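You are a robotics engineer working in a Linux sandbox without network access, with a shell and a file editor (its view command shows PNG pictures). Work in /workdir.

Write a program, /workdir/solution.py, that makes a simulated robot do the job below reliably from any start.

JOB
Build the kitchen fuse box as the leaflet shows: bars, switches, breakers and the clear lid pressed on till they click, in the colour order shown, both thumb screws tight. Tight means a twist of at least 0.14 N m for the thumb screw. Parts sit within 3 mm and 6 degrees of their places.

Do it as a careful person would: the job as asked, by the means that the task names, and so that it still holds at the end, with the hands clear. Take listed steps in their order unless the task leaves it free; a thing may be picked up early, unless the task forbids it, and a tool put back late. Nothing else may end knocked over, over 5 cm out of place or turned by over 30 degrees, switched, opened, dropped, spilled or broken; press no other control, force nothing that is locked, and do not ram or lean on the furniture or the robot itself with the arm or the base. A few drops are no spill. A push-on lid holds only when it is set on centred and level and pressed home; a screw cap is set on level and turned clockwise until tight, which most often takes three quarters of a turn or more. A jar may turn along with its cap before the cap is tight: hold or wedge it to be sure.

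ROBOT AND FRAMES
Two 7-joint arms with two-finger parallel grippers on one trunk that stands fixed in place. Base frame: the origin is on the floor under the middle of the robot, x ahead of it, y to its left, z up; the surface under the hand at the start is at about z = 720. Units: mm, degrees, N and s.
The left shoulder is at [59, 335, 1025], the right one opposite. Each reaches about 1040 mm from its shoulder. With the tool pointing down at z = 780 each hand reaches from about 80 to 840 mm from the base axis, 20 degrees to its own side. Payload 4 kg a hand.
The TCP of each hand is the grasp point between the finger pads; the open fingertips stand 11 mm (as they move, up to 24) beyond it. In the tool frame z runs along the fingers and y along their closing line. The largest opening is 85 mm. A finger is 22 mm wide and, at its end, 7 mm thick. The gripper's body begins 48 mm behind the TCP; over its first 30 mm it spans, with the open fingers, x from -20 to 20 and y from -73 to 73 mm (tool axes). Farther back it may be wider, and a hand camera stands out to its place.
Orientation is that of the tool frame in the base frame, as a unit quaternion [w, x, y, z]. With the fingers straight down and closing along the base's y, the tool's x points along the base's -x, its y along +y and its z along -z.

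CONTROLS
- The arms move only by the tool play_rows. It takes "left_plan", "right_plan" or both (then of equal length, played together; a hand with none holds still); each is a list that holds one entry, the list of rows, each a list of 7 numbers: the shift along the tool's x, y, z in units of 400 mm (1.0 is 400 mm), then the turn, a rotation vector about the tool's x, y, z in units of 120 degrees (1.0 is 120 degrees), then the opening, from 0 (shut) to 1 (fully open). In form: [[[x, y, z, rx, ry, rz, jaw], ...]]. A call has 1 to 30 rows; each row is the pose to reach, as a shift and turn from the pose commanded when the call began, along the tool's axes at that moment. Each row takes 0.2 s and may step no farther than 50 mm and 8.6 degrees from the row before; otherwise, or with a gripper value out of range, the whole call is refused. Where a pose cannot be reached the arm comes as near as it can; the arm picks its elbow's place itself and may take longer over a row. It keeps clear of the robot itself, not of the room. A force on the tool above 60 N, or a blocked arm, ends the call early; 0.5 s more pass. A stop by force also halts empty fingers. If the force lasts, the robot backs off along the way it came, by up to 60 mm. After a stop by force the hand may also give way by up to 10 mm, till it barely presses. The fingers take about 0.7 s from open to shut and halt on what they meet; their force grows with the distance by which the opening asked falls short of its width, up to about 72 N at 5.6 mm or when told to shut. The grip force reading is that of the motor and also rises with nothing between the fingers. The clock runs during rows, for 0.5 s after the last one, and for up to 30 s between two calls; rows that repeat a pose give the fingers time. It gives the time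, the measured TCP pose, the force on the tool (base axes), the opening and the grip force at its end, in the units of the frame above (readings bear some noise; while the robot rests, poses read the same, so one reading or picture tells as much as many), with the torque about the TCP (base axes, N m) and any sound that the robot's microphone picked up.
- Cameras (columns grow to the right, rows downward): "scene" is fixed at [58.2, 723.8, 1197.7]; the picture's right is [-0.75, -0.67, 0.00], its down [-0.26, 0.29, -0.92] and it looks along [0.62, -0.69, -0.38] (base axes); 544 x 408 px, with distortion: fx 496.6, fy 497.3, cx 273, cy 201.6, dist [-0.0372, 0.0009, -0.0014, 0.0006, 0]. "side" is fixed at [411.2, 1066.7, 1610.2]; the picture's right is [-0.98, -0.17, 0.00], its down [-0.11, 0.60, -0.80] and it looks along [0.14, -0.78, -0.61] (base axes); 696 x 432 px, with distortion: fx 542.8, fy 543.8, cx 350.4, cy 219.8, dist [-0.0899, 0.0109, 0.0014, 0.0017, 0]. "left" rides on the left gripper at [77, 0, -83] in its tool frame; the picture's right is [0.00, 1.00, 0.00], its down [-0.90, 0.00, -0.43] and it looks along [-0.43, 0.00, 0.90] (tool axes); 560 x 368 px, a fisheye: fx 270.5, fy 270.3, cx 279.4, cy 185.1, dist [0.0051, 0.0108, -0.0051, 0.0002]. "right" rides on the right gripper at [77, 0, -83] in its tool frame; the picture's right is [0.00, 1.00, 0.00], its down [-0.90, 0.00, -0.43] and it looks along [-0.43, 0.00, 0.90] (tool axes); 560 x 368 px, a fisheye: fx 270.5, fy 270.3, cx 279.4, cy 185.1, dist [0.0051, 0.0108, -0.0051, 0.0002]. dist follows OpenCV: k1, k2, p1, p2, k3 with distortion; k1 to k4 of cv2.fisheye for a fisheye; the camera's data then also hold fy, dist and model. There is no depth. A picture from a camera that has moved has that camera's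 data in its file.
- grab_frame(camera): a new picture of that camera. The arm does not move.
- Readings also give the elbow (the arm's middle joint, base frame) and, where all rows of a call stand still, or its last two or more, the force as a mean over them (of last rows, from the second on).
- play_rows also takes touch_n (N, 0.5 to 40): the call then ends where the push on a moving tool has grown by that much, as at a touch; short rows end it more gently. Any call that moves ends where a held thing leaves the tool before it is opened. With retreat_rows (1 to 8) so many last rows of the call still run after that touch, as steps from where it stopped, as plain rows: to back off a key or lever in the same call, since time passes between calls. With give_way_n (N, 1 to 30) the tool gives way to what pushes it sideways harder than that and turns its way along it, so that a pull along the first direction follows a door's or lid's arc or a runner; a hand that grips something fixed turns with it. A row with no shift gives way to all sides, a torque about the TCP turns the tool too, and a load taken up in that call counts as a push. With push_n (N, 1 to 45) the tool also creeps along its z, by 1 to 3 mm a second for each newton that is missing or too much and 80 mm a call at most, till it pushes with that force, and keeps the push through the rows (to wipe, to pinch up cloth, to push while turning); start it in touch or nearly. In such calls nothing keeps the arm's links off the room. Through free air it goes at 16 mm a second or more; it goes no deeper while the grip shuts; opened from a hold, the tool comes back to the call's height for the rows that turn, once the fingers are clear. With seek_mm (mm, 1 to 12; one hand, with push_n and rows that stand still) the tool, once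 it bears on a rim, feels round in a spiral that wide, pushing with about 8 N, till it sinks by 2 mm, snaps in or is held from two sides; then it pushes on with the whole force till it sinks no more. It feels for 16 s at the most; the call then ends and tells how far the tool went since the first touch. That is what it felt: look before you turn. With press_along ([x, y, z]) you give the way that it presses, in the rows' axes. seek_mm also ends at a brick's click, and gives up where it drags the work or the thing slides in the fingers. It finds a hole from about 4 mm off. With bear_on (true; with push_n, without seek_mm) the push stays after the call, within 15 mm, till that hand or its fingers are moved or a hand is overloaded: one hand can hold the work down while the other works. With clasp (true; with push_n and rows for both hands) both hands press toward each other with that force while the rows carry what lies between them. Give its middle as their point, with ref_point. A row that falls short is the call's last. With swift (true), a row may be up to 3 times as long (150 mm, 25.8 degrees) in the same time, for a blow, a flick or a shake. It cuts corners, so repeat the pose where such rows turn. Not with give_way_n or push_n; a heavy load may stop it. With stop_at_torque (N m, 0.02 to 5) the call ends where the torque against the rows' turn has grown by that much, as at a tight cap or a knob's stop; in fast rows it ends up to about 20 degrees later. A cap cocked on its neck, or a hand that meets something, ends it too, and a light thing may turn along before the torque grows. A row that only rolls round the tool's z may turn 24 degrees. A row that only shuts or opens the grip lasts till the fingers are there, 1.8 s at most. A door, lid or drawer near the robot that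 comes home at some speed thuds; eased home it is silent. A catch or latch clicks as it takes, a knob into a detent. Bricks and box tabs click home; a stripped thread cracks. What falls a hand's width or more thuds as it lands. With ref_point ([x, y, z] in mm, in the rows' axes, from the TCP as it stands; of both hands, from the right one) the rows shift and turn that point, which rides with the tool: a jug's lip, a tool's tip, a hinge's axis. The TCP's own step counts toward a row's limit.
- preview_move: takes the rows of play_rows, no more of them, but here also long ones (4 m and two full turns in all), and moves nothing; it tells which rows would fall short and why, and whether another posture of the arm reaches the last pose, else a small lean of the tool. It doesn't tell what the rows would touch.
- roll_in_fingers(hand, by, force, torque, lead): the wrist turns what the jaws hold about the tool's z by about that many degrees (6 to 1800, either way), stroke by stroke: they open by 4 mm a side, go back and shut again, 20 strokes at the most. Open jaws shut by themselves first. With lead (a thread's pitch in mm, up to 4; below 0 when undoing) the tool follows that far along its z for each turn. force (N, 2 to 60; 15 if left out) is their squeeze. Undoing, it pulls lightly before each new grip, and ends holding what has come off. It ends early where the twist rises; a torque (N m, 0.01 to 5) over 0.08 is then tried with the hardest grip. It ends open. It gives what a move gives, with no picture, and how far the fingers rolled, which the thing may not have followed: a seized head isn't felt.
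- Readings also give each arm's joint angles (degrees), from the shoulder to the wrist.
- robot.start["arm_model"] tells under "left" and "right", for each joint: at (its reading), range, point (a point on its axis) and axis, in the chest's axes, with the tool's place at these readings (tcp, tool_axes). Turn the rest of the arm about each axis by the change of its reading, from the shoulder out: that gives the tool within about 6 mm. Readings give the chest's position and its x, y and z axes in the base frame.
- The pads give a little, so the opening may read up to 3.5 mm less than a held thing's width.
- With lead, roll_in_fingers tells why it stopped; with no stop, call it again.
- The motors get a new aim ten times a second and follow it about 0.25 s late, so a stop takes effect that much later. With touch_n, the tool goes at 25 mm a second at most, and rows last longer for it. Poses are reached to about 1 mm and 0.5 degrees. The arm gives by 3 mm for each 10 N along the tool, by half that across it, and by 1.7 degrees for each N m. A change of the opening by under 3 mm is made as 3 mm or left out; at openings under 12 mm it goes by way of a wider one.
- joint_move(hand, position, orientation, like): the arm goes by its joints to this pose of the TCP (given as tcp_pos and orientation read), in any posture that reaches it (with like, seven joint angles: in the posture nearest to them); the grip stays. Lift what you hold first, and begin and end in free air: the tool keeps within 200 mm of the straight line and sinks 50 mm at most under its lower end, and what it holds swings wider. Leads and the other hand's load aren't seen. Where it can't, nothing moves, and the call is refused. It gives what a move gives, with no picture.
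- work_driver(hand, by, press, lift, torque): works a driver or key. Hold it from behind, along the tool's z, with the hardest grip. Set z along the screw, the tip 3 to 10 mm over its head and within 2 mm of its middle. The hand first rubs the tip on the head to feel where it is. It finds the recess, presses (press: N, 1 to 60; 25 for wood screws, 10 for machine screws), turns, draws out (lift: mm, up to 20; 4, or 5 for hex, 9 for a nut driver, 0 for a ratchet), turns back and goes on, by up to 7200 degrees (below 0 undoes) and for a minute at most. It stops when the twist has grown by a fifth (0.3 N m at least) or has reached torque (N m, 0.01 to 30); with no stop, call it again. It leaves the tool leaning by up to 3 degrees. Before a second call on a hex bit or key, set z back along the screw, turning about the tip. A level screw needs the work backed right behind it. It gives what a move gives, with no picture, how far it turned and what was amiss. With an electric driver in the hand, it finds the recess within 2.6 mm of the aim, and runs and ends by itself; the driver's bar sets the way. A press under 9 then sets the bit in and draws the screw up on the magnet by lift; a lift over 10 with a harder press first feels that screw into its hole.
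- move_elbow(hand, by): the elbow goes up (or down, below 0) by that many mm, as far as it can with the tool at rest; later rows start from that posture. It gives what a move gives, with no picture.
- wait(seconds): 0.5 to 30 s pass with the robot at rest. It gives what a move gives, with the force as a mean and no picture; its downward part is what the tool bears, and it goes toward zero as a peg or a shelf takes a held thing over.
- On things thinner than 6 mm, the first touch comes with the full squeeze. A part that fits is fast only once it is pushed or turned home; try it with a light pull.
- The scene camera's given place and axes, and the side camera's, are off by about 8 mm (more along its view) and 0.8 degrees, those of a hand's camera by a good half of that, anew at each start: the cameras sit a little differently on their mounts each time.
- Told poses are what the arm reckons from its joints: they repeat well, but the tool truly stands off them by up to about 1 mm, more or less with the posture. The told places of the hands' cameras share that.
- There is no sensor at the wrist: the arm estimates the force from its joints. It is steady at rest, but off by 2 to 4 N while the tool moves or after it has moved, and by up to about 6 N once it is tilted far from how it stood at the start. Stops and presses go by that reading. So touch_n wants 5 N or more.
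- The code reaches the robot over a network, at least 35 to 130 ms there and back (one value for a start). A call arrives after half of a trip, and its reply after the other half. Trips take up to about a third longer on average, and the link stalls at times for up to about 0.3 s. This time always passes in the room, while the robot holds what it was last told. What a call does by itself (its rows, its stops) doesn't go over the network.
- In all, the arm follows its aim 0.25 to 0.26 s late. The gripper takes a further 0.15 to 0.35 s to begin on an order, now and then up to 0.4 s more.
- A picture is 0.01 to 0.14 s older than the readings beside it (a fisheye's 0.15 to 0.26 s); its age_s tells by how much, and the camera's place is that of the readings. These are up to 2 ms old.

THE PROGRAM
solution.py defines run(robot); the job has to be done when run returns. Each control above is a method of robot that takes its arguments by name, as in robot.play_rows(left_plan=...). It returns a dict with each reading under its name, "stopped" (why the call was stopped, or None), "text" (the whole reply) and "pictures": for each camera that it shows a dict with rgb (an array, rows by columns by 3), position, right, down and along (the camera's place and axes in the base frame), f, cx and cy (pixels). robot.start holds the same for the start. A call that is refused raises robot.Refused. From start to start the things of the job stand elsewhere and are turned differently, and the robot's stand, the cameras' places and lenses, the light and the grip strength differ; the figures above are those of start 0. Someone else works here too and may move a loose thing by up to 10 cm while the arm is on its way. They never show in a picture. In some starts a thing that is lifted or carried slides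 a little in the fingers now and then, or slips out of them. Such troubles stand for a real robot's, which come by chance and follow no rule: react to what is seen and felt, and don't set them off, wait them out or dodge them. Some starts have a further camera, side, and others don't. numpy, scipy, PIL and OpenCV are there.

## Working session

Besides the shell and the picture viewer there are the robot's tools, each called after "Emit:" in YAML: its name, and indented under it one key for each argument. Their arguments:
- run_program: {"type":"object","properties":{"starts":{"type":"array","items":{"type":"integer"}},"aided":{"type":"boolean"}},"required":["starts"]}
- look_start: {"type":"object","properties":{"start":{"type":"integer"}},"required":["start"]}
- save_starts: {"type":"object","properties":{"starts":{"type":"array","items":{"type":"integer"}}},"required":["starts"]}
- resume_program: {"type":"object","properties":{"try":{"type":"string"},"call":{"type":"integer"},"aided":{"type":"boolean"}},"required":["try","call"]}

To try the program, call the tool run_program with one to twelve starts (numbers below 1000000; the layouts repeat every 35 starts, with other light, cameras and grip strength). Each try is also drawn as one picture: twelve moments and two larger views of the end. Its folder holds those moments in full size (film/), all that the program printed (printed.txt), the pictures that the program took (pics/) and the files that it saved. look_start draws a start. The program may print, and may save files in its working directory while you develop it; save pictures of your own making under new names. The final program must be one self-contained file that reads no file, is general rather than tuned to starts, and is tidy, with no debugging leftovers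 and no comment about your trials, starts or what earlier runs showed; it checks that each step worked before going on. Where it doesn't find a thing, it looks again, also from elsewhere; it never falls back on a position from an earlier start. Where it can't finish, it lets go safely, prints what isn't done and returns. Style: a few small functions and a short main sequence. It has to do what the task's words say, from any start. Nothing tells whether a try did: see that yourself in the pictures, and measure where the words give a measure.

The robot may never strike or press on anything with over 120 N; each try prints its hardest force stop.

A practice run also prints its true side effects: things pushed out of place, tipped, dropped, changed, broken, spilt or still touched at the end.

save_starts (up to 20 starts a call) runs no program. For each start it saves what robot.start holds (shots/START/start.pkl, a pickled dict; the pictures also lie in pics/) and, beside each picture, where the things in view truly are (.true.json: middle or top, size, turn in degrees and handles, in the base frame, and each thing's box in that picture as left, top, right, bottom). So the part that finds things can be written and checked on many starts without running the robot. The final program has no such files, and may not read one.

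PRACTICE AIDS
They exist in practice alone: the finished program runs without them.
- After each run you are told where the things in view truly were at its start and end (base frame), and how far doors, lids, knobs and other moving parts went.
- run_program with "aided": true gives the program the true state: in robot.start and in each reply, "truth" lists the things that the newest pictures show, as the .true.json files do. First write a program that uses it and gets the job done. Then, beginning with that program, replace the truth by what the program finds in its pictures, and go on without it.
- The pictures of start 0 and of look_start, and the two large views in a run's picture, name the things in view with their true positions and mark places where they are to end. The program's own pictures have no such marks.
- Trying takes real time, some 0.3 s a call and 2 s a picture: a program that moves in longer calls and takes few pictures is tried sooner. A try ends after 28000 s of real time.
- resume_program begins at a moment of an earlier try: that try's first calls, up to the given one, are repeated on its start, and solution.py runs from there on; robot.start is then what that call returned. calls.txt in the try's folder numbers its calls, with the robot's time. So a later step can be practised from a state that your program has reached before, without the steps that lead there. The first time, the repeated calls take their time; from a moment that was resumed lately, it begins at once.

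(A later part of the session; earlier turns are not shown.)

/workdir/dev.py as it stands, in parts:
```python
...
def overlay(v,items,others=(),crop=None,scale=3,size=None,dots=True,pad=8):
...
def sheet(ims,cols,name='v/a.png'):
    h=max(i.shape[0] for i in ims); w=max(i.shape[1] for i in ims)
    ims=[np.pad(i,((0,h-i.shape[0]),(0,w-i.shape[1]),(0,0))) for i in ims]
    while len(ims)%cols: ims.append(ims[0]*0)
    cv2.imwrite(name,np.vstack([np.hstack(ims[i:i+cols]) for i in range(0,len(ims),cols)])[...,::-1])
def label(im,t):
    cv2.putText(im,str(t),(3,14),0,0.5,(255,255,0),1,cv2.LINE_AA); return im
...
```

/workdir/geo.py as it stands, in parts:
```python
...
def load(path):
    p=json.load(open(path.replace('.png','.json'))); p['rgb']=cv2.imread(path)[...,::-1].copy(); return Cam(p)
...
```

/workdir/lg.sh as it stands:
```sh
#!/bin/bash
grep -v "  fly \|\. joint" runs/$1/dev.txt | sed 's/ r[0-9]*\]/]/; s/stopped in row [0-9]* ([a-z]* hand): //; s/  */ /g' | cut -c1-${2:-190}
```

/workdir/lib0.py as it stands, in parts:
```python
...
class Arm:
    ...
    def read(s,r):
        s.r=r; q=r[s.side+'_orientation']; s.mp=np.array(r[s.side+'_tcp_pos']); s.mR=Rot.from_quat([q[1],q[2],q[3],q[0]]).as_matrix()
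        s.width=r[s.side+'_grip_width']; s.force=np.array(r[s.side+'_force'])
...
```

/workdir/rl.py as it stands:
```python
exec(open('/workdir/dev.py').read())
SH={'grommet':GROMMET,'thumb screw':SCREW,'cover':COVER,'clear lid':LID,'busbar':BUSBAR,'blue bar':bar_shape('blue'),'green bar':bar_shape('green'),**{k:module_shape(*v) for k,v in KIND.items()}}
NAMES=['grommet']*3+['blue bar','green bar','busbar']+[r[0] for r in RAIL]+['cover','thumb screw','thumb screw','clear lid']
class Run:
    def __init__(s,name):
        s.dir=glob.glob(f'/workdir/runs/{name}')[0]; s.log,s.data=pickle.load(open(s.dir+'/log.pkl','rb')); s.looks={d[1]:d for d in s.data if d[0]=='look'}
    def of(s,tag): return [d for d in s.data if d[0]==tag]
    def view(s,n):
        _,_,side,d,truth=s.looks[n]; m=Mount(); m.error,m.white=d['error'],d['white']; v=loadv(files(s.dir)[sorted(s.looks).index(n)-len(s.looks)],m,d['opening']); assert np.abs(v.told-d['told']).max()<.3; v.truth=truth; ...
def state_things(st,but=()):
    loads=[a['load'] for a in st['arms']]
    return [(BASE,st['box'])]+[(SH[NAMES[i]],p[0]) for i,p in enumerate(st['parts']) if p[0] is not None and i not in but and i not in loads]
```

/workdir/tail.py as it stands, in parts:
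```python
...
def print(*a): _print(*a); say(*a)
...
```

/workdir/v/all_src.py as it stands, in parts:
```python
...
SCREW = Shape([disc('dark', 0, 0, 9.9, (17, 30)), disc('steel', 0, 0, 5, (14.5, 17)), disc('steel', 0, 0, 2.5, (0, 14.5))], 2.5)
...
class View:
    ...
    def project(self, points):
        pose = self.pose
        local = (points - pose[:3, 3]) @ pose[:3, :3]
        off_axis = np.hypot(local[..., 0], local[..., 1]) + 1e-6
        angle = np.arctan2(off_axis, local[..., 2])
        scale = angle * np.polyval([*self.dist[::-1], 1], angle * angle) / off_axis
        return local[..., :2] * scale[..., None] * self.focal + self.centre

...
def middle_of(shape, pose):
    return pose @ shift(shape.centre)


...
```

```bash
cd /workdir; cat > lg2.sh <<'E'
#!/bin/bash
./lg.sh $1 ${2:-170} | grep -v "^ *[a-z].* up\[" | grep -v " box \[\|load \[\| pressed \|FITTED" | sed 's/ TRUE [a-z ]*/ T/; s/\. play_ //; s/ M \[[^]]*\]//; s/ F \[[^]]*\]//; s/ yaw-\?[0-9.]* tilt/ tilt/' | awk '/knob/{printf "%s ", $4; next}{print}' | cut -c1-330
E
chmod +x lg2.sh; ./lg2.sh 021_start39 | grep -v "sight .*\(breaker\|switch\)" | grep -v "push_25.*snap"; ./lg.sh 021_start37 | grep "knob" | sed -n '18,32p;50,58p' | cut -c1-80
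```

```text
[114 t205] calibrated [707. 9.9 732. 0. 0. 0.1] 0.6 [(array([ 6.5, -0.3, -13.5, 0.2, -0.1, 0.1]), array([134.7, 131.9, 127.3], dtype=float32)), (array([-5.7, -1. , 1.1, -
[114 t205] stock True [('leaflet', array([947.3, 26.1, 851.7])), ('clutter', array([707. , 9.9, 732. ])), ('cloth', array([ 630. , -549. , 782.5]))] 
[114 t205] HOP grommet [555.9 142.1 746.4] up[-0. 0. 1.] yaw147 left w32 lean 15>15 cost 4.6 to [790.3 65.1 773. ] up [0. 0. 1.]
[118 t247] sight grommet [-0.8 -0.4 -0.5 -0.1 0.1 -0.7] [0.73, 0.73] T[0.9 0.4 0.1] tilt0
[132 t265] touch6 [784. 65.9 809.8] touch
[134 t268] touch6 [786.4 64.8 811.7] touch
[136 t270] in at [-0.5 0.1 13.8 -0.2 0.3 -0.1] release 16.0
[142 t276] sight grommet [-0.7 -0.2 -2.3 0.2 1.6 -0. ] [0.81, 0.46, 0.79] T[2. 0.3 3.3] tilt0
[142 t276] check [0.7 1.6]
[142 t276] HOP grommet [540.4 46.1 746.4] up[-0. 0. 1.] yaw-90 left w32 lean 30>30 cost 5.3 to [790.5 10.1 773. ] up [0. 0. 1.]
[148 t288] sight grommet [-0.8 -0.1 -0.1 0. -0.1 -0.8] [0.79, 0.79] T[ 0.5 -0.1 -0.3] tilt0
[164 t312] in at [-0.5 -0.2 16.2 -0.1 0.1 0.4] release 16.0
[170 t318] sight grommet [-0.4 -0.7 -1.5 -0.4 0.5 0.5] [0.77, 0.53, 0.75] T[0.4 0.6 2.6] tilt0
[170 t318] check [0.8 0.8]
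[170 t318] HOP grommet [540.5 -18. 746.4] up[-0. -0. 1.] yaw-90 right w32 lean 15>15 cost 5.0 to [790.6 -44.9 773. ] up [0. 0. 1.]
[178 t333] sight grommet [ 0.1 -0.6 -0.3 -0. 0.1 0. ] [0.77, 0.77] T[-0.6 0.6 -0.1] tilt0
[192 t352] touch6 [782.5 -44.7 812.3] touch
[194 t354] touch6 [783. -45. 812.7] touch
[196 t356] in at [-0.9 0. 14.9 0.2 0.1 0. ] release 16.0
[202 t362] sight grommet [-0.9 0.4 -1.4 -0. 1. 0. ] [0.82, 0.43, 0.82] T[-0.2 0. 2.2] tilt0
[202 t362] check [1. 1.]
[202 t362] search blue bar [ 525.6 -169.7 739. ] up[ 1. -0. 0.] yaw62
[214 t384] found [ 525.6 -169.8 739. ] up[1. 0. 0.] yaw62 0.60 T[-0.6 0.8 0. ] tilt90
[214 t384] HOP blue bar [ 525.6 -169.8 739. ] up[1. 0. 0.] yaw62 left w27 lean 0>0 cost 21.2 to [572. 172. 739.] up [-1. -0. 0.]
[222 t403] sight blue bar [-1.1 0.1 -0.3 -0. 0. -0.7] [0.6, 0.51] T[0.5 0.7 0.3] tilt90
[234 t421] HOP blue bar [571.9 172.7 739. ] up[-1. 0. 0.] yaw-120 left w56 lean 30>60 cost 15.7 to [ 568. -200. 745.5] up [0. 0. 1.]
[240 t435] sight blue bar [ 0. 0. -0.9 -0. 0. -0.2] [0.68, 0.68] T[0. 0.3 0.9] tilt90
[255 t462] HOP blue bar [ 568.4 -199.7 745.5] up[-0. 0. 1.] yaw-90 left w56 lean 15>15 cost 6.8 to [762.9 52. 748.5] up [0. 0. 1.]
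[261 t471] sight blue bar [-0.4 0.1 -0.4 0. -0.1 -0. ] [0.56, 0.56] T[1. 0.7 0.9] tilt0
[275 t493] touch6 [762.9 52.2 776.2] touch
[277 t496] touch6 [764.3 52.7 777.5] touch
[279 t498] in at [-1. -0. 0.9 -0.1 -0.3 0. ] release 0.0
[282 t503] search green bar [ 532.9 -318.7 739. ] up[ 1. -0. 0.] yaw78
[296 t530] found [ 531.8 -318.7 739. ] up[1. 0. 0.] yaw79 0.58 T[0.2 0.7 0. ] tilt90
[296 t530] HOP green bar [ 531.8 -318.7 739. ] up[1. 0. 0.] yaw79 right w27 lean 0>0 cost 18.4 to [ 568. -300. 739.] up [-1. -0. 0.]
[301 t546] sight green bar [-0.1 -0.3 -0.2 -0. -0. 0.1] [0.67, 0.67] T[0.2 1.1 0.2] tilt90
[313 t563] HOP green bar [ 567.2 -300. 739. ] up[-1. -0. 0.] yaw-120 left w56 lean 60>30 cost 12.9 to [ 568. -200. 745.5] up [0. 0. 1.]
[321 t588] sight green bar [-2.5 0.2 -0.4 0. 0. 0.7] [0.59, 0.59] T[1.3 0.8 0.4] tilt90
[336 t614] HOP green bar [ 568.7 -199.6 745.5] up[-0. -0. 1.] yaw90 right w56 lean 15>15 cost 4.3 to [763.1 -32. 748.5] up [0. 0. 1.]
[345 t633] sight green bar [-0.6 -0.2 -0.3 -0. 0. 0.3] [0.52, 0.52] T[-0.1 -0.2 0.8] tilt0
[347 t638] lower short 1.4
[361 t659] touch6 [762.4 -32.4 775.1] touch
[361 t659] in at [-0.4 -0.1 3.4 -0.2 -0. 0.2] release 0.0
[364 t664] HOP busbar [592.2 30. 742.8] up[-0. 0. 1.] yaw90 left w12 lean 0>0 cost 1.9 to [663.9 37.7 745.8] up [0. 0. 1.]
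[370 t675] sight busbar [-0.4 0.7 -1.1 -0. -0. -0.1] [0.7, 0.7] T[ 0.3 -0.7 1.3] tilt0
[384 t695] in at [ 0.1 0.2 -1.1 -0.1 -0. -0.2] release 0.0
[390 t701] sight busbar [ 0.4 0.6 -1.9 1.1 0. -0. ] [0.74, 0.81, 0.74] T[ 1. -0.5 2.8] tilt0
[390 t701] check [0.7 1.1]
[390 t701] HOP main switch [ 755.3 -175. 770.2] up[0. 0. 1.] yaw90 right w36 lean 0>0 cost 1.8 to [707.2 -73.8 776.1] up [0. 0. 1.]
[410 t734] in at [ 0.4 0.5 1. -0.1 0.1 0.2] release -0.0
[411 t736] push_25 [695.4 -72.9 807.3] 
[412 t739] push_35 [695.9 -72.9 806.4] heard: snap
[414 t742] search earth leakage switch [ 523.7 -397.8 749.9] up[ 0. -1. 0.] yaw85
[426 t763] found [ 523.4 -398. 749.9] up[ 0. -1. 0.] yaw87 0.75 T[-0.4 0. 0.1] tilt90
[426 t763] HOP earth leakage switch [ 523.4 -398. 749.9] up[ 0. -1. 0.] yaw87 right w45 lean 60>30 cost 9.9 to [707.1 -36.6 776.1] up [0. 0. 1.]
[440 t798] lower short 1.2
[444 t804] in at [-0.2 0.2 1.1 0.1 -0.1 -0.1] release -0.0
[447 t810] HOP purple breaker [ 755.5 -364.9 770.2] up[-0. 0. 1.] yaw90 right w45 lean 15>15 cost 4.8 to [707. -8.7 776.1] up [0. 0. 1.]
[465 t842] in at [ 0.1 -0.1 1.5 0.2 0.1 -0.2] release -0.0
[468 t847] HOP blue breaker [ 653.5 -165.1 770.2] up[-0. 0. 1.] yaw90 left w45 lean 15>15 cost 4.6 to [707. 9.9 776.1] up [0. 0. 1.]
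[488 t885] touch6 [706.7 21.1 812.3] touch
[488 t885] in at [ 0.1 -0.1 0.9 0. 0.1 -0.3] release -0.0
[491 t890] HOP black breaker [ 653.5 -235.1 770.2] up[-0. 0. 1.] yaw90 right w45 lean 15>15 cost 5.2 to [706.9 28.5 776.1] up [0. 0. 1.]
[511 t926] in at [ 0.1 0.2 1.1 -0.2 -0.3 -0.1] release -0.0
[514 t931] HOP black breaker [ 755.4 -275.1 770.2] up[0. 0. 1.] yaw90 right w45 lean 15>15 cost 5.8 to [706.9 47.1 776.1] up [0. 0. 1.]
[528 t954] lower short 1.0
[532 t960] in at [ 0.1 -0.2 0.8 -0.1 -0.1 -0. ] release -0.0
[535 t965] HOP orange breaker [ 653.8 -365.2 770.2] up[-0. 0. 1.] yaw90 right w45 lean 30>30 cost 7.1 to [706.8 65.7 776.1] up [0. 0. 1.]
[555 t996] in at [ 0.4 -0.2 0.8 -0.2 -0.1 0.2] release -0.0
[558 t1002] HOP green breaker [ 755.3 -230.1 770.2] up[ 0. -0. 1.] yaw90 right w45 lean 30>30 cost 7.2 to [706.8 84.3 776.1] up [0. 0. 1.]
[576 t1030] in at [ 0.3 0.1 1. 0.2 -0.1 -0.3] release -0.0
[579 t1036] HOP blank module [ 755.5 -320.1 765.5] up[-0. -0. 1.] yaw-90 right w45 lean 30>30 cost 7.8 to [706.7 102.9 771.4] up [0. 0. 1.]
[583 t1042] sight blank module [ 0.5 -0.5 -0.5 0.2 0. -0. ] [0.59, 0.59] T[-0.9 0.6 0.1] tilt0
[597 t1066] in at [-0.1 -0.6 -1.4 0.1 -0.1 0.1] release -0.0
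[600 t1072] HOP thumb screw [820.9 45.4 728.7] up[ 0.9 0.4 -0.1] yaw-157 left w18 lean 20>12 cost 2.6 to [ 564. -184. 741.9] up [0.7 0.7 0. ]
[600 t1072] search thumb screw [820.9 45.4 728.7] up[ 0.9 0.4 -0.1] yaw-157
[616 t1122] found [824.5 35.8 730.2] up[0.7 0.2 0.7] yaw16 0.51 T[-34.5 -26.8 26.8] tilt0
[616 t1122] HOP thumb screw [824.5 35.8 730.2] up[0.7 0.2 0.7] yaw16 right w21 lean 28>58 cost 4.1 to [ 600. -360. 741.9] up [0.9 0.5 0. ]
[622 t1148] Trouble: the thumb screw is not where it was
[622 t1148] HOP thumb screw [824.5 35.8 730.2] up[0.7 0.2 0.7] yaw16 right w21 lean 28>58 cost 4.1 to [ 600. -360. 741.9] up [0.9 0.5 0. ]
[622 t1148] search thumb screw [824.5 35.8 730.2] up[0.7 0.2 0.7] yaw16
[638 t1195] found [824.3 35.8 730.6] up[0.7 0.2 0.7] yaw16 0.56 T[-34.3 -26.8 26.4] tilt0
[638 t1195] HOP thumb screw [824.3 35.8 730.6] up[0.7 0.2 0.7] yaw16 right w21 lean 28>59 cost 4.2 to [ 600. -360. 741.9] up [0.9 0.5 0. ]
[646 t1226] Trouble: the thumb screw is not where it was
[646 t1226] HOP thumb screw [824.3 35.8 730.6] up[0.7 0.2 0.7] yaw16 right w21 lean 28>59 cost 4.2 to [ 600. -360. 741.9] up [0.9 0.5 0. ]
[646 t1226] search thumb screw [824.3 35.8 730.6] up[0.7 0.2 0.7] yaw16
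[662 t1273] found [824.5 35.7 729.9] up[0.7 0.2 0.7] yaw21 0.53 T[-34.5 -26.7 27.1] tilt0
[662 t1273] HOP thumb screw [824.5 35.7 729.9] up[0.7 0.2 0.7] yaw21 right w21 lean 26>60 cost 4.5 to [ 600. -360. 741.9] up [0.9 0.5 0. ]
[670 t1304] Trouble: the thumb screw is not where it was
[670 t1304] HOP thumb screw [824.5 35.7 729.9] up[0.7 0.2 0.7] yaw21 right w21 lean 26>60 cost 4.5 to [ 600. -360. 741.9] up [0.9 0.5 0. ]
[670 t1304] search thumb screw [824.5 35.7 729.9] up[0.7 0.2 0.7] yaw21
[696 t1366] found [820.3 45.3 729.9] up[ 1. -0. -0.] yaw-158 0.52 T[-30.3 18.7 27.1] tilt0
[696 t1366] HOP thumb screw [820.3 45.3 729.9] up[ 1. -0. -0.] yaw-158 left w18 lean 19>14 cost 2.3 to [ 564. -184. 741.9] up [1. 0.3 0. ]
[699 t1387] sight thumb screw [ 0.2 -0.5 -0.1 0. 0. -0.2] [0.57, 0.58] T[-30.4 19.1 27.2] tilt0
[709 t1403] lower short 1.4
[711 t1405] HOP cover [706.6 293.2 748.5] up[ 0. -0. 1.] yaw90 left w12 lean 30>30 cost 5.7 to [707. 9.9 789. ] up [0. 0. 1.]
[717 t1415] sight cover [-0.2 -0.2 -0.5 0. 0.2 0. ] [0.44, 0.44] T[ 0.6 -0. 1. ] tilt0
[731 t1437] in at [ 0.5 -0.3 0.3 -0. 0.1 0.2] release 0.0
[737 t1443] sight cover [ 0.8 -0.4 1.3 0.1 0.6 0. ] [0.7, 0.7, 0.64] T[ 0.8 -0.2 1.2] tilt0
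[737 t1443] check [1.6 0.6]
[737 t1443] search thumb screw [575.6 -89.5 741.9] up[ 1. -0. -0.] yaw-51
[753 t1474] found [575.7 -90. 741.9] up[ 1. 0. -0.] yaw-50 0.55 T[130.3 17. 34.1] tilt0
[753 t1474] HOP thumb screw [575.7 -90. 741.9] up[ 1. 0. -0.] yaw-50 left w20 lean 30>30 cost 12.0 to [684. 312. 741.9] up [ 0. -1. 0.]
[761 t1497] sight thumb screw [-0.9 0.7 -0. 0. -0. -0.4] [0.54, 0.48] T[131.1 16.4 34.1] tilt0
[775 t1519] HOP thumb screw [683.8 312.4 741.9] up[ 0. -1. 0.] yaw83 left w20 lean 45>45 cost 4.5 to [643.2 -95.3 795.8] up [0. 0. 1.]
[779 t1526] sight thumb screw [-0.5 2.4 -1.2 -0. 0. -0.5] [0.59, 0.58] T[ 22.7 -212.7 30.3] tilt0
[795 t1557] touch6 [638.2 -77.5 825.7] touch
[797 t1559] touch6 [637.7 -79. 827.3] touch
[799 t1561] in at [-0.1 0.9 5.5 0.1 -0.2 -0.3] release 4.7
[805 t1567] sight thumb screw [ 0.2 -0.3 -0.1 -0.6 -0.1 0. ] [0.86, 0.77, 0.84] T[ 64.3 23.2 -13.8] tilt0
[805 t1567] check [0.4 0.6]
0.00 0.01 -0.04 0.04 0.00 0.03 -0.02 -0.01 0.02 -0.01 -0.07 0.02 -0.02 -0.05 -0.05 0.02 0.03 0.01 -0.07 -0.03 0.20 -0.05 0.20 [885 t1733] HOP thumb screw [ 564.1 -184.5 743.2] up[ 1. 0.3 -0. ] yaw-180 right w20 lean 45>45 cost 5.6 to [770.7 115. 795.8] up [0. 0. 1.]
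[889 t1742] sight thumb screw [ 1. -2.7 -0.5 0. 0. -10. ] [0.59, 0.61] T[140.9 114.2 33.3] tilt0
[894 t1749] Trouble: the thumb screw was not grasped as planned
[894 t1749] search thumb screw [ 565.1 -187.2 742.7] up[ 1. 0.3 -0. ] yaw170
[906 t1768] found [ 557.6 -179. 741.9] up[ 1. -0. -0.] yaw-127 0.58 T[148.4 106. 34.1] tilt0
[906 t1768] HOP thumb screw [ 557.6 -179. 741.9] up[ 1. -0. -0.] yaw-127 right w20 lean 45>45 cost 6.5 to [770.7 115. 795.8] up [0. 0. 1.]
[911 t1778] sight thumb screw [-0.9 1.2 -0.6 0. 0. -1.2] [0.69, 0.69] T[149.3 104.8 34.7] tilt0
[927 t1805] in at [-0.1 0.3 3.9 0.3 -0.2 0.1] release 4.7
[933 t1811] sight thumb screw [ 0.8 1. -0.4 0.4 -0.7 -13.7] [0.88, 0.82, 0.88] T[ 18. -50.7 -33.8] tilt0
[933 t1811] check [1.3 1.6]
-0.04 0.10 0.01 -0.01 0.12 -0.13 -0.02 -0.00 0.01 0.06 -0.00 0.09 0.01 -0.06 0.17 -0.05 0.06 0.01 -0.14 0.01 -0.01 0.11 0.17 [1011 t1994] HOP clear lid [531.7 272.9 746. ] up[-0. 0. 1.] yaw63 left w53 lean 15>15 cost 3.5 to [707. 9.9 806.5] up [0. 0. 1.]
[1017 t2005] sight clear lid [-0.3 0.8 0.2 0. -0. 0.1] [0.57, 0.57] T[ 175.6 -171.7 24.8] tilt0
[1031 t2029] touch6 [706.4 -10.1 821.4] touch
[1031 t2029] in at [-0.6 0.7 2.4 0.6 0. -0.2] release 0.0
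[1035 t2035] [701.7 -8.7 870.1] heard: pop
[1037 t2040] The fuse box is built.
[929 t1776] knob -0.03 [2.2 0.2 1.4] True
[932 t1782] knob 0.01 [ 1.9 -0.1 -0.4] True
[935 t1788] knob 0.02 [-4.2 1.2 -0.5] True
[938 t1795] knob 0.10 [-3.6 -0.9 2. ] True
[941 t1801] knob 0.11 [-0.7 -1.4 2.2] True
[944 t1807] knob 0.05 [-1. 1.3 1.6] True
[947 t1813] knob 0.11 [-2.2 3. -1. ] True
[950 t1819] knob 0.18 [2. 0.6 1.4] True
[953 t1827] knob 0.16 [-2.3 1.3 3.3] True
[956 t1833] knob 0.13 [-1.4 -1.1 0.9] True
[959 t1839] knob 0.00 [-1.6 0.1 0.2] True
[962 t1845] knob -0.03 [-1.5 -1.1 2.7] True
[965 t1851] knob 0.03 [-2. 1.5 1.4] True
[968 t1857] knob 0.09 [0.4 0. 0.4] True
[971 t1863] knob 0.21 [-0.2 -0.1 1.9] True
[1059 t2068] knob -0.00 [3.2 0. 1.6] True
[1062 t2076] knob -0.02 [-1.4 -0.1 2.2] True
[1065 t2084] knob -0.03 [ 0.4 -1.8 2.6] True
[1068 t2091] knob 0.05 [-0.1 1.8 0.5] True
[1071 t2099] knob 0.10 [-0.7 2.5 3.8] True
[1074 t2107] knob 0.11 [-0.6 3. 0.7] True
[1077 t2114] knob 0.11 [-0.6 2. 3.1] True
[1080 t2122] knob 0.29 [-0.8 1.4 1.9] True
[1083 t2129] knob 0.25 [ 0. -0.1 2. ] True
```

```bash
cd /workdir; python3 - <<'E'
import pickle,numpy as np
np.set_printoptions(precision=2,suppress=True,linewidth=200)
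log,data=pickle.load(open('runs/021_start39/log.pkl','rb'))
for n,name,kw,r in log[1028:]:
    if name=='grab_frame': continue
    side='left'
    e=[l for l in r['text'].split('\n') if not l.startswith(('t:','left','right','chest'))]
    rows=np.array(kw.get('left_plan',[[[0]*7]])[0])
    print(n,name,[k for k in kw],len(rows),rows[-1]*([400]*3+[120]*3+[85]),r['t'],r['left_tcp_pos'],r['left_force'],r['left_grip_width'],e)
E
grep -n "pop" runs/0*/dev.txt | cut -c1-200; ls runs/021_start39/film; tail -12 runs/021_start39/dev.txt | cut -c1-200
```

```text
1030 play_rows ['left_plan'] 2 [ 0.05 -0.13  0.01 -0.4   0.51  0.14  0.  ] 2025.5 [707.6, -12.0, 851.6] [-3.1, -0.5, -1.1] 53.0 []
1031 play_rows ['left_plan', 'touch_n'] 12 [-10.09   0.56  32.04  -0.02   0.01  -0.22   0.  ] 2028.8 [706.4, -10.1, 821.4] [-4.5, 1.8, -0.2] 53.0 ["stopped in row 12 (left hand): the force on the tool changed by as much as was asked; the commanded pose now lies on the row's line, as far along as the tool got"]
1032 play_rows ['left_plan', 'push_n', 'press_along'] 8 [ 0.  0. -0. -0. -0. -0.  0.] 2031.0 [706.6, -10.1, 819.5] [-3.6, 2.3, 25.0] 53.0 ['heard: snap']
1033 play_rows ['left_plan'] 1 [ 0.  0.  0.  0. -0. -0. 60.] 2033.0 [706.0, -10.6, 819.2] [-5.4, -0.3, 0.6] 60.5 []
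1034 play_rows ['left_plan'] 3 [  8.15   0.   -28.87   0.    -0.    -0.    60.  ] 2034.1 [702.9, -8.1, 825.9] [-1.8, 1.9, -0.9] 60.9 []
1035 play_rows ['left_plan'] 2 [ 11.9    0.14 -42.36  -0.     0.    -0.    60.  ] 2035.2 [701.7, -8.7, 870.1] [-3.6, 2.2, -0.5] 60.5 ['heard: pop']
1036 play_rows ['left_plan'] 15 [-393.8   285.68 -270.31   20.38   -4.18  -88.16   60.  ] 2039.1 [418.3, 444.7, 1026.3] [-0.2, 2.0, 1.0] 60.5 []
1037 play_rows ['left_plan'] 3 [ 2.12 -1.05  1.11 -0.27  0.02  0.44 85.  ] 2040.3 [421.6, 445.6, 1025.4] [-2.5, 0.7, 0.8] 85.3 []
runs/021_start39/dev.txt:373:[1035 t2035 r3037]    . play_  [701.7  -8.7 870.1] F [-3.6  2.2 -0.5] M [-0.21, -0.41, 0.16] heard: pop
00_0s.png
01_60s.png
02_105s.png
03_180s.png
04_316s.png
05_487s.png
06_750s.png
07_926s.png
08_1146s.png
09_1414s.png
10_1743s.png
11_2040s.png
[1017 t2005 r2979]   sight clear lid [-0.3  0.8  0.2  0.  -0.   0.1] [0.57, 0.57] TRUE blank module [ 175.6 -171.7   24.8] yaw-90.0 tilt0
[1025 t2017 r2997]   load [-1.   0.1 -1.   0.1  0.2 -0.2] 0.55 w53.0 g[-0.3 -0.   1. ] TRUE fuse box cover [  0.8  -1.9 -52.2] yaw-90.0 tilt0
[1025 t2017 r3000]   box [-1.28, -0.52, -1.05, -0.08, 0.08, -0.06] [0.45, 0.45]
[1029 t2024 r3009]   load [ 0.8  0.1 -0.2 -0.  -0.7 -0.1] 0.51 w53.0 g[-0.3  0.   1. ] TRUE fuse box cover [  1.   -0.7 -49.7] yaw-90.0 tilt0
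[1029 t2024 r3010]   box [-0.9, -0.53, -0.91, -0.09, 0.1, -0.06] [0.44, 0.45]
[1031 t2029 r3018]    . play_ touch6 [706.4 -10.1 821.4] F [-4.5  1.8 -0.2] M [-0.07, -0.43, 0.16] stopped in row 12 (left hand): touch
[1031 t2029 r3018]   in at [-0.6  0.7  2.4  0.6  0.  -0.2] release 0.0
[1032 t2031 r3024]    . play_ push_25 [706.6 -10.1 819.5] F [-3.6  2.3 25. ] M [0.12, 0.18, 0.14] heard: snap
[1032 t2031 r3024]   pressed [-0.4  0.7  0.5 -0.2 -0.2 -0.2] True
[1034 t2034 r3034] FITTED clear lid
[1035 t2035 r3037]    . play_  [701.7  -8.7 870.1] F [-3.6  2.2 -0.5] M [-0.21, -0.41, 0.16] heard: pop
[1037 t2040 r3042] The fuse box is built.
```

```bash
cd /workdir; cat > t44.py <<'E'
import pickle,numpy as np,sys
np.set_printoptions(precision=1,suppress=True,linewidth=200)
log,data=pickle.load(open(f'runs/{sys.argv[1]}/log.pkl','rb'))
for a in sys.argv[2:]:
  lo,hi=map(int,a.split('-'))
  for n,name,kw,r in log[lo-1:hi]:
    if name=='grab_frame': print(n,'pic'); continue
    side='left' if 'left_plan' in kw or kw.get('hand')=='left' else 'right'
    e=[l[:60] for l in r['text'].split('\n') if not l.startswith(('t:','left','right','chest'))]
    rows=np.array(kw.get(side+'_plan',[[[0]*7]])[0])
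    print(n,side[0],name[:4],[k[:5] for k in kw if 'plan' not in k],len(rows),rows[-1]*([400]*3+[120]*3+[85]),r['t'],r[side+'_tcp_pos'],r[side+'_force'],r[side+'_grip_width'],e)
  print()
E
python3 t44.py 021_start37 1108-1112 661-665 424-428; python3 t44.py 019_start58 494-498;  python3 t44.py 021_start39 597-601
python3 - <<'E'
import cv2,numpy as np
a=cv2.imread('/workdir/runs/021_start39/film/11_2040s.png'); b=cv2.imread('/workdir/runs/021_start37/film/'+sorted(__import__('os').listdir('/workdir/runs/021_start37/film'))[-1]); print(a.shape,b.shape)
cv2.imwrite('/workdir/v/a.png',np.hstack([cv2.resize(a[150:270,220:380],None,fx=5,fy=5,interpolation=cv2.INTER_CUBIC),cv2.resize(b[150:270,220:380],None,fx=5,fy=5,interpolation=cv2.INTER_CUBIC)]))
E
```

```text
1108 r play ['touch'] 12 [-8.3 -0.4 32.8  0.5 -0.1 -0.2  0. ] 2174.7 [706.3, -25.6, 819.5] [-0.2, -2.0, 0.4] 53.3 []
1109 r play ['push_', 'press'] 8 [-0.  0.  0. -0.  0. -0.  0.] 2176.9 [705.9, -26.0, 818.1] [-2.2, -3.9, 25.4] 53.3 ['heard: snap']
1110 r play [] 1 [ 0.   0.  -0.   0.   0.   0.  60.3] 2178.9 [704.9, -25.7, 817.9] [-1.4, -0.3, -2.6] 60.5 []
1111 r play [] 3 [  7.9   0.  -29.   -0.   -0.   -0.   60.3] 2180.1 [702.6, -26.4, 824.4] [0.4, -0.4, -1.2] 60.5 []
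1112 r play [] 2 [ 11.9   0.  -43.4   0.    0.    0.   60.3] 2181.2 [702.1, -26.3, 869.9] [1.7, -0.2, -1.8] 60.5 []

661 r play ['touch'] 11 [-8.3 -0.4 31.7 -0.3 -0.1 -0.2  0. ] 1248.9 [706.1, 3.0, 812.9] [-0.2, 0.3, 2.0] 45.0 []
662 r play ['push_', 'press'] 8 [ 0. -0. -0. -0.  0. -0.  0.] 1251.1 [705.8, 2.3, 811.4] [-1.1, -0.6, 23.0] 45.0 ['heard: snap']
663 r play [] 1 [ 0. -0. -0.  0.  0. -0. 52.] 1253.0 [705.9, 2.2, 811.4] [0.8, 0.5, -0.1] 52.1 []
664 r play [] 3 [  8.1   0.  -28.9   0.    0.   -0.   52. ] 1254.2 [702.2, 0.9, 818.7] [3.0, -1.3, -1.3] 52.4 []
665 r play [] 2 [ 11.5   0.2 -43.2   0.    0.    0.   52. ] 1255.7 [701.6, 1.2, 865.0] [1.0, -0.2, -2.1] 52.1 []

424 l play ['touch'] 4 [-5.3 -0.   8.1 -0.  -0.  -0.2  0. ] 837.4 [759.2, 1.6, 770.5] [1.7, 0.9, 1.6] 56.1 ['stopped in row 4 (left hand): the force on the tool changed ']
425 l play ['push_', 'press'] 8 [ 0.  0.  0.  0. -0. -0.  0.] 839.6 [758.8, 1.8, 769.1] [-2.9, 3.5, 25.0] 56.1 ['heard: snap']
426 l play [] 1 [ 0.  -0.   0.  -0.  -0.  -0.  63.1] 841.6 [758.7, 1.8, 769.1] [1.7, 0.0, 1.3] 63.5 []
427 l play [] 3 [ 15.4   0.  -25.8  -0.   -0.   -0.   63.1] 842.8 [754.9, 4.4, 775.7] [0.9, 0.2, 0.2] 63.5 []
428 l play [] 2 [ 34.    0.  -59.7   0.   -0.    0.   63.1] 843.9 [755.4, 4.7, 844.5] [2.4, 0.3, -1.2] 63.5 []

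494 r play ['touch'] 12 [-6.4  0.4 33.1  0.  -0.1 -0.   0. ] 1075.5 [707.5, -66.8, 824.4] [-1.9, 1.9, 2.8] 53.2 ['stopped in row 12 (right hand): the force on the tool change']
495 r play ['push_', 'press'] 8 [ 0.  0.  0.  0.  0. -0.  0.] 1077.7 [707.3, -69.0, 823.3] [-3.0, 0.8, 24.2] 53.2 ['heard: snap']
496 r play [] 1 [-0.   0.   0.   0.   0.  -0.  60.2] 1079.6 [707.3, -69.0, 823.3] [-1.8, 2.6, 1.9] 60.4 []
497 r play [] 3 [  5.9   0.  -29.4   0.    0.   -0.   60.2] 1080.8 [703.7, -68.3, 832.9] [-0.3, 1.6, -0.1] 60.4 []
498 r play [] 1 [  7.2   0.  -35.6   0.    0.   -0.   60.2] 1081.8 [703.1, -68.7, 869.1] [0.7, 0.5, 0.3] 60.4 []

597 r play ['touch'] 12 [-17.6   0.5  28.8  -0.1   0.3   0.    0. ] 1066.3 [706.8, 104.4, 817.4] [0.5, -0.5, 2.7] 44.9 []
598 r play ['push_', 'press'] 8 [ 0.  0.  0. -0.  0. -0.  0.] 1068.5 [706.3, 103.9, 815.7] [-2.3, -3.2, 22.8] 45.2 ['heard: snap']
599 r play [] 1 [ 0.   0.  -0.  -0.   0.  -0.  51.9] 1070.1 [706.5, 103.6, 815.8] [1.3, -0.6, 0.7] 52.0 []
600 r play [] 3 [ 15.8  -0.  -25.5  -0.    0.   -0.   51.9] 1072.0 [702.7, 101.7, 821.3] [2.8, -1.8, 0.9] 52.0 []
601 r play [] 2 [ 22.7   0.1 -38.8  -0.   -0.   -0.   51.9] 1087.1 [703.4, 102.0, 866.7] [2.3, 0.1, 0.7] 52.0 []

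(400, 640, 3) (400, 640, 3)
```

View /workdir/v/a.png

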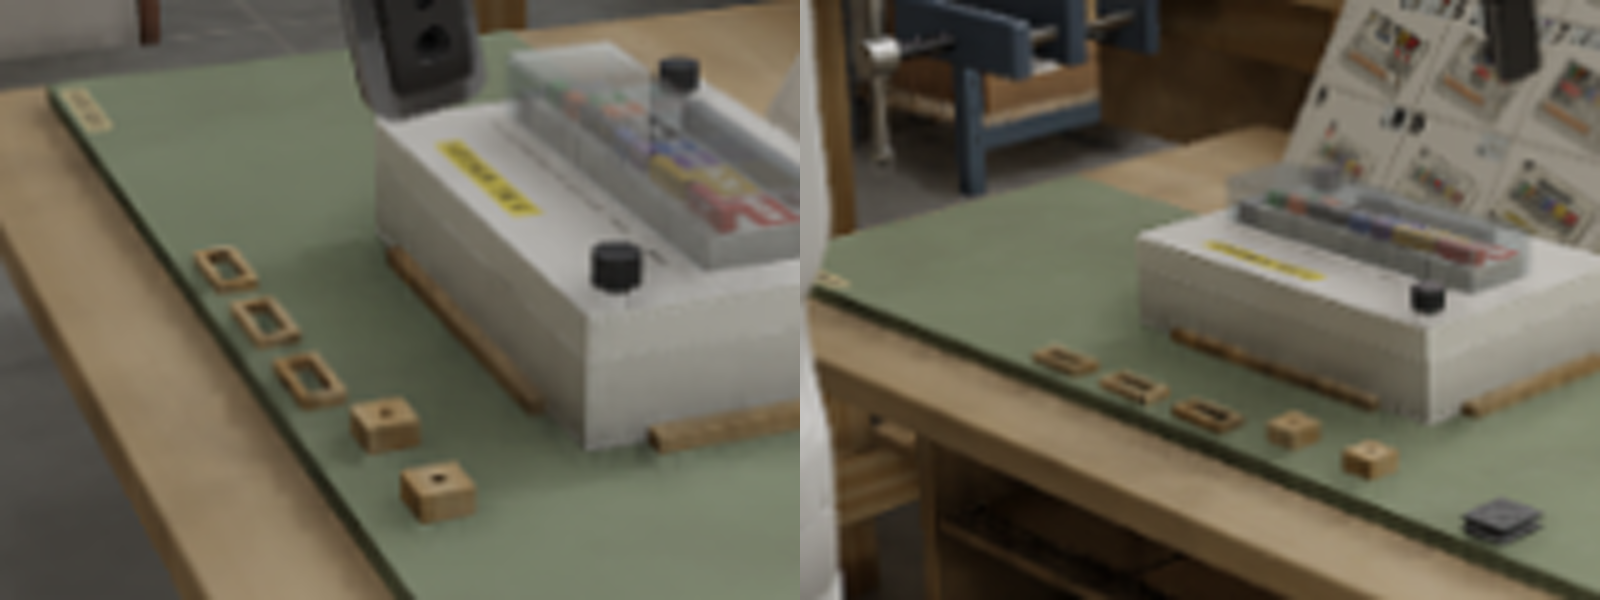

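```bash
cd /workdir; cat > t45.py <<'E'
import pickle,numpy as np,sys
from scipy.spatial.transform import Rotation as Ro
np.set_printoptions(precision=1,suppress=True,linewidth=200)
for run in sys.argv[1:]:
  log,data=pickle.load(open(f'runs/{run}/log.pkl','rb'))
  for i,(n,name,kw,r) in enumerate(log):
    if 'push_n' in kw and 'push_n' not in log[i+1][2]:
        side='left' if 'left_plan' in kw else 'right'; P=lambda k:np.array(log[k][3][side+'_tcp_pos']); Rm=Ro.from_quat(np.roll(r[side+'_orientation'],-1)).as_matrix()
        k=i+2; cmd=Rm@np.array(log[k][2][side+'_plan'][0][-1][:3])*400; off=P(k)-P(k-1)-cmd; way=Rm@kw['press_along']
        j=i
        while 'push_n' in log[j][2]: j-=1
        print(run,n,side,kw['push_n'],'F0',log[j][3][side+'_force'][2],'F',np.array(r[side+'_force']),'open moved',P(i+1)-P(i),'off',off,'along',round(off@way,1),'res',off-(off@way)*way,log[i+1][3][side+'_force'])
E
python3 t45.py 021_start37 021_start39 019_start58 | cut -c5-220
```

```text
start37 425 left 25 F0 1.6 F [-2.9  3.5 25. ] open moved [-0.1  0.   0. ] off [ -3.8   2.4 -23.4] along 23.8 res [-0.1  0.6  0.1] [1.7, 0.0, 1.3]
start37 501 right 35 F0 0.2 F [-8.3 -3.6 36.3] open moved [-0.1  0.   0. ] off [ -6.8  -0.9 -35. ] along 35.6 res [-0.7  1.3  0. ] [-0.3, 0.4, -0.1]
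start37 554 right 35 F0 0.4 F [-6.2 -0.9 34.8] open moved [0.1 0.  0.2] off [ -4.7  -2.1 -28.6] along 29.0 res [ 0.6 -0.4 -0.1] [0.5, 1.5, 0.8]
start37 575 right 25 F0 1.0 F [ 1.6  3.  22.6] open moved [0. 0. 0.] off [ -3.6  -2.9 -22.5] along 22.9 res [ 0.6 -1.4 -0. ] [0.9, 1.5, 0.1]
start37 596 right 25 F0 0.8 F [ 1.4  2.6 24. ] open moved [ 0.1 -0.2  0. ] off [ -3.3  -3.1 -21.4] along 21.8 res [ 0.5 -1.3  0. ] [0.6, 1.3, 1.2]
start37 618 right 35 F0 1.9 F [-2.3 -1.  35.3] open moved [ 0.3  0.  -0.1] off [ -3.3  -1.7 -31.7] along 31.8 res [ 2.3  0.9 -0.5] [0.7, 0.3, 0.1]
start37 641 right 25 F0 1.2 F [-1.4 -1.1 23.6] open moved [ 0.  -0.1  0. ] off [ -3.3  -2.1 -25. ] along 25.3 res [ 1.1 -0.1 -0.2] [0.0, 1.0, -0.7]
start37 662 right 25 F0 2.0 F [-1.1 -0.6 23. ] open moved [ 0.1 -0.1  0. ] off [ -3.2  -1.3 -22.7] along 22.9 res [ 0.6  0.6 -0.2] [0.8, 0.5, -0.1]
start37 683 right 25 F0 3.2 F [ 1.9 -1.3 23.5] open moved [ 0.1 -0.1 -0.2] off [ -3.1  -1.7 -24.6] along 24.8 res [ 1.1  0.5 -0.2] [0.7, -0.5, -0.8]
start37 704 right 25 F0 1.7 F [ 1.1 -0.5 23.3] open moved [0.1 0.  0. ] off [ -3.4  -2.1 -26.6] along 26.9 res [ 1.1  0.3 -0.2] [1.0, 1.0, -0.7]
start37 744 left 25 F0 3.3 F [-2.8  1.6 25.5] open moved [ 0.  -0.5 -1. ] off [ -3.3   3.1 -21.9] along 22.3 res [ 0.6  1.8 -0. ] [-0.1, -0.3, 0.8]
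start37 1109 right 25 F0 0.4 F [-2.2 -3.9 25.4] open moved [-1.   0.3 -0.2] off [ -2.3  -0.7 -23.5] along 23.5 res [ 1.8  1.1 -0.4] [-1.4, -0.3, -2.6]
start39 280 left 25 F0 3.7 F [-8.   2.1 26.4] open moved [ 0.6  0.  -0.7] off [ -5.2   2.3 -23.7] along 24.3 res [-1.1  0.6  0.2] [0.3, 1.2, 1.8]
start39 362 right 25 F0 0.3 F [-4.5 -3.2 25.1] open moved [-0.1  0.   0. ] off [ -4.   -2.4 -23.3] along 23.7 res [-0.1 -0.7  0.1] [0.6, -1.3, 1.4]
start39 412 right 35 F0 2.8 F [-6.  -2.6 35.7] open moved [0.1 0.  0.1] off [ -4.1  -2.4 -28.5] along 28.9 res [ 0.9 -0.4 -0.1] [1.0, -0.2, 2.0]
start39 445 right 25 F0 3.4 F [ 1.8 -0.4 22.3] open moved [-0.1  0.  -0.2] off [ -3.5  -1.7 -19.3] along 19.7 res [ 0.  -0.2  0. ] [1.7, -0.6, 2.2]
start39 466 right 25 F0 4.4 F [-0.2 -1.5 23.6] open moved [ 0.  -0.1 -0.1] off [ -3.9  -1.  -22.6] along 22.9 res [-0.1  0.7 -0. ] [1.1, 0.1, -0.1]
start39 489 left 25 F0 -1.4 F [-1.3  1.5 23.2] open moved [ 0.  -0.2  0.1] off [ -3.3   3.7 -26.7] along 27.1 res [ 1.1  1.8 -0.1] [-1.2, 0.6, -1.0]
start39 512 right 25 F0 4.0 F [-1.9 -3.2 24.3] open moved [ 0.1 -0.2  0. ] off [ -2.8  -0.9 -21. ] along 21.2 res [ 0.6  0.9 -0.2] [0.8, -0.6, 1.9]
start39 533 right 25 F0 2.6 F [-0.5 -3.5 25. ] open moved [ 0.  -0.1 -0.1] off [ -3.5  -0.6 -20.6] along 20.9 res [-0.   1.3 -0.1] [1.4, -0.1, 1.8]
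start39 556 right 25 F0 2.9 F [-2.  -3.2 24.8] open moved [ 0.  -0.1  0.1] off [ -3.7  -0.5 -22.2] along 22.5 res [-0.   1.4 -0.1] [-0.3, -1.0, 1.5]
start39 577 right 25 F0 4.2 F [-3.1 -5.2 25.5] open moved [-0.2 -1.5 -1.5] off [ -3.   -0.5 -24.7] along 24.8 res [ 0.8  1.7 -0.3] [1.5, -0.1, 2.1]
start39 598 right 25 F0 2.7 F [-2.3 -3.2 22.8] open moved [ 0.2 -0.3  0.1] off [ -3.4  -1.9 -24.5] along 24.8 res [ 0.3  0.3 -0.1] [1.3, -0.6, 0.7]
start39 1032 left 25 F0 -0.2 F [-3.6  2.3 25. ] open moved [-0.6 -0.5 -0.3] off [ -3.1   2.5 -23.3] along 23.6 res [ 1.   0.7 -0.1] [-5.4, -0.3, 0.6]
start58 495 right 25 F0 2.8 F [-3.   0.8 24.2] open moved [0. 0. 0.] off [ -3.5   0.7 -20.4] along 20.6 res [ 0.2  2.2 -0.2] [-1.8, 2.6, 1.9]
```

```bash
cd /workdir; cat > t46.py <<'E'
exec(open('rl.py').read())
r=Run('021_start39'); ns=[n for n in sorted(r.looks) if 600<n<700]; print(ns)
st=[d for d in r.of('state') if d[1] in(616,696)]; false,true=[d[3]['parts'][17][0] for d in st]
ims=[]
for n in ns[:4]+ns[-7:]:
    v=r.view(n); c=v.project(np.array([822,40,730.])).astype(int); crop=(c[0]-45,c[1]-40,c[0]+45,c[1]+40)
    ims.append(label(overlay(v,[(SCREW,false if n<660 else true)],crop=crop,scale=4),n))
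v=r.view(889); pose=[d for d in r.of('state') if d[1]==894][0][3]['parts'][17][0]; c=v.project(middle_of(SCREW,pose)[:3,3]).astype(int)
ims.append(label(overlay(v,[(SCREW,pose)],crop=(c[0]-45,c[1]-40,c[0]+45,c[1]+40),scale=4),889))
sheet(ims,4)
E
python3 t46.py
```

```text
[608, 612, 616, 622, 630, 634, 638, 646, 654, 658, 662, 670, 678, 682, 686, 690, 693, 696, 699]
```

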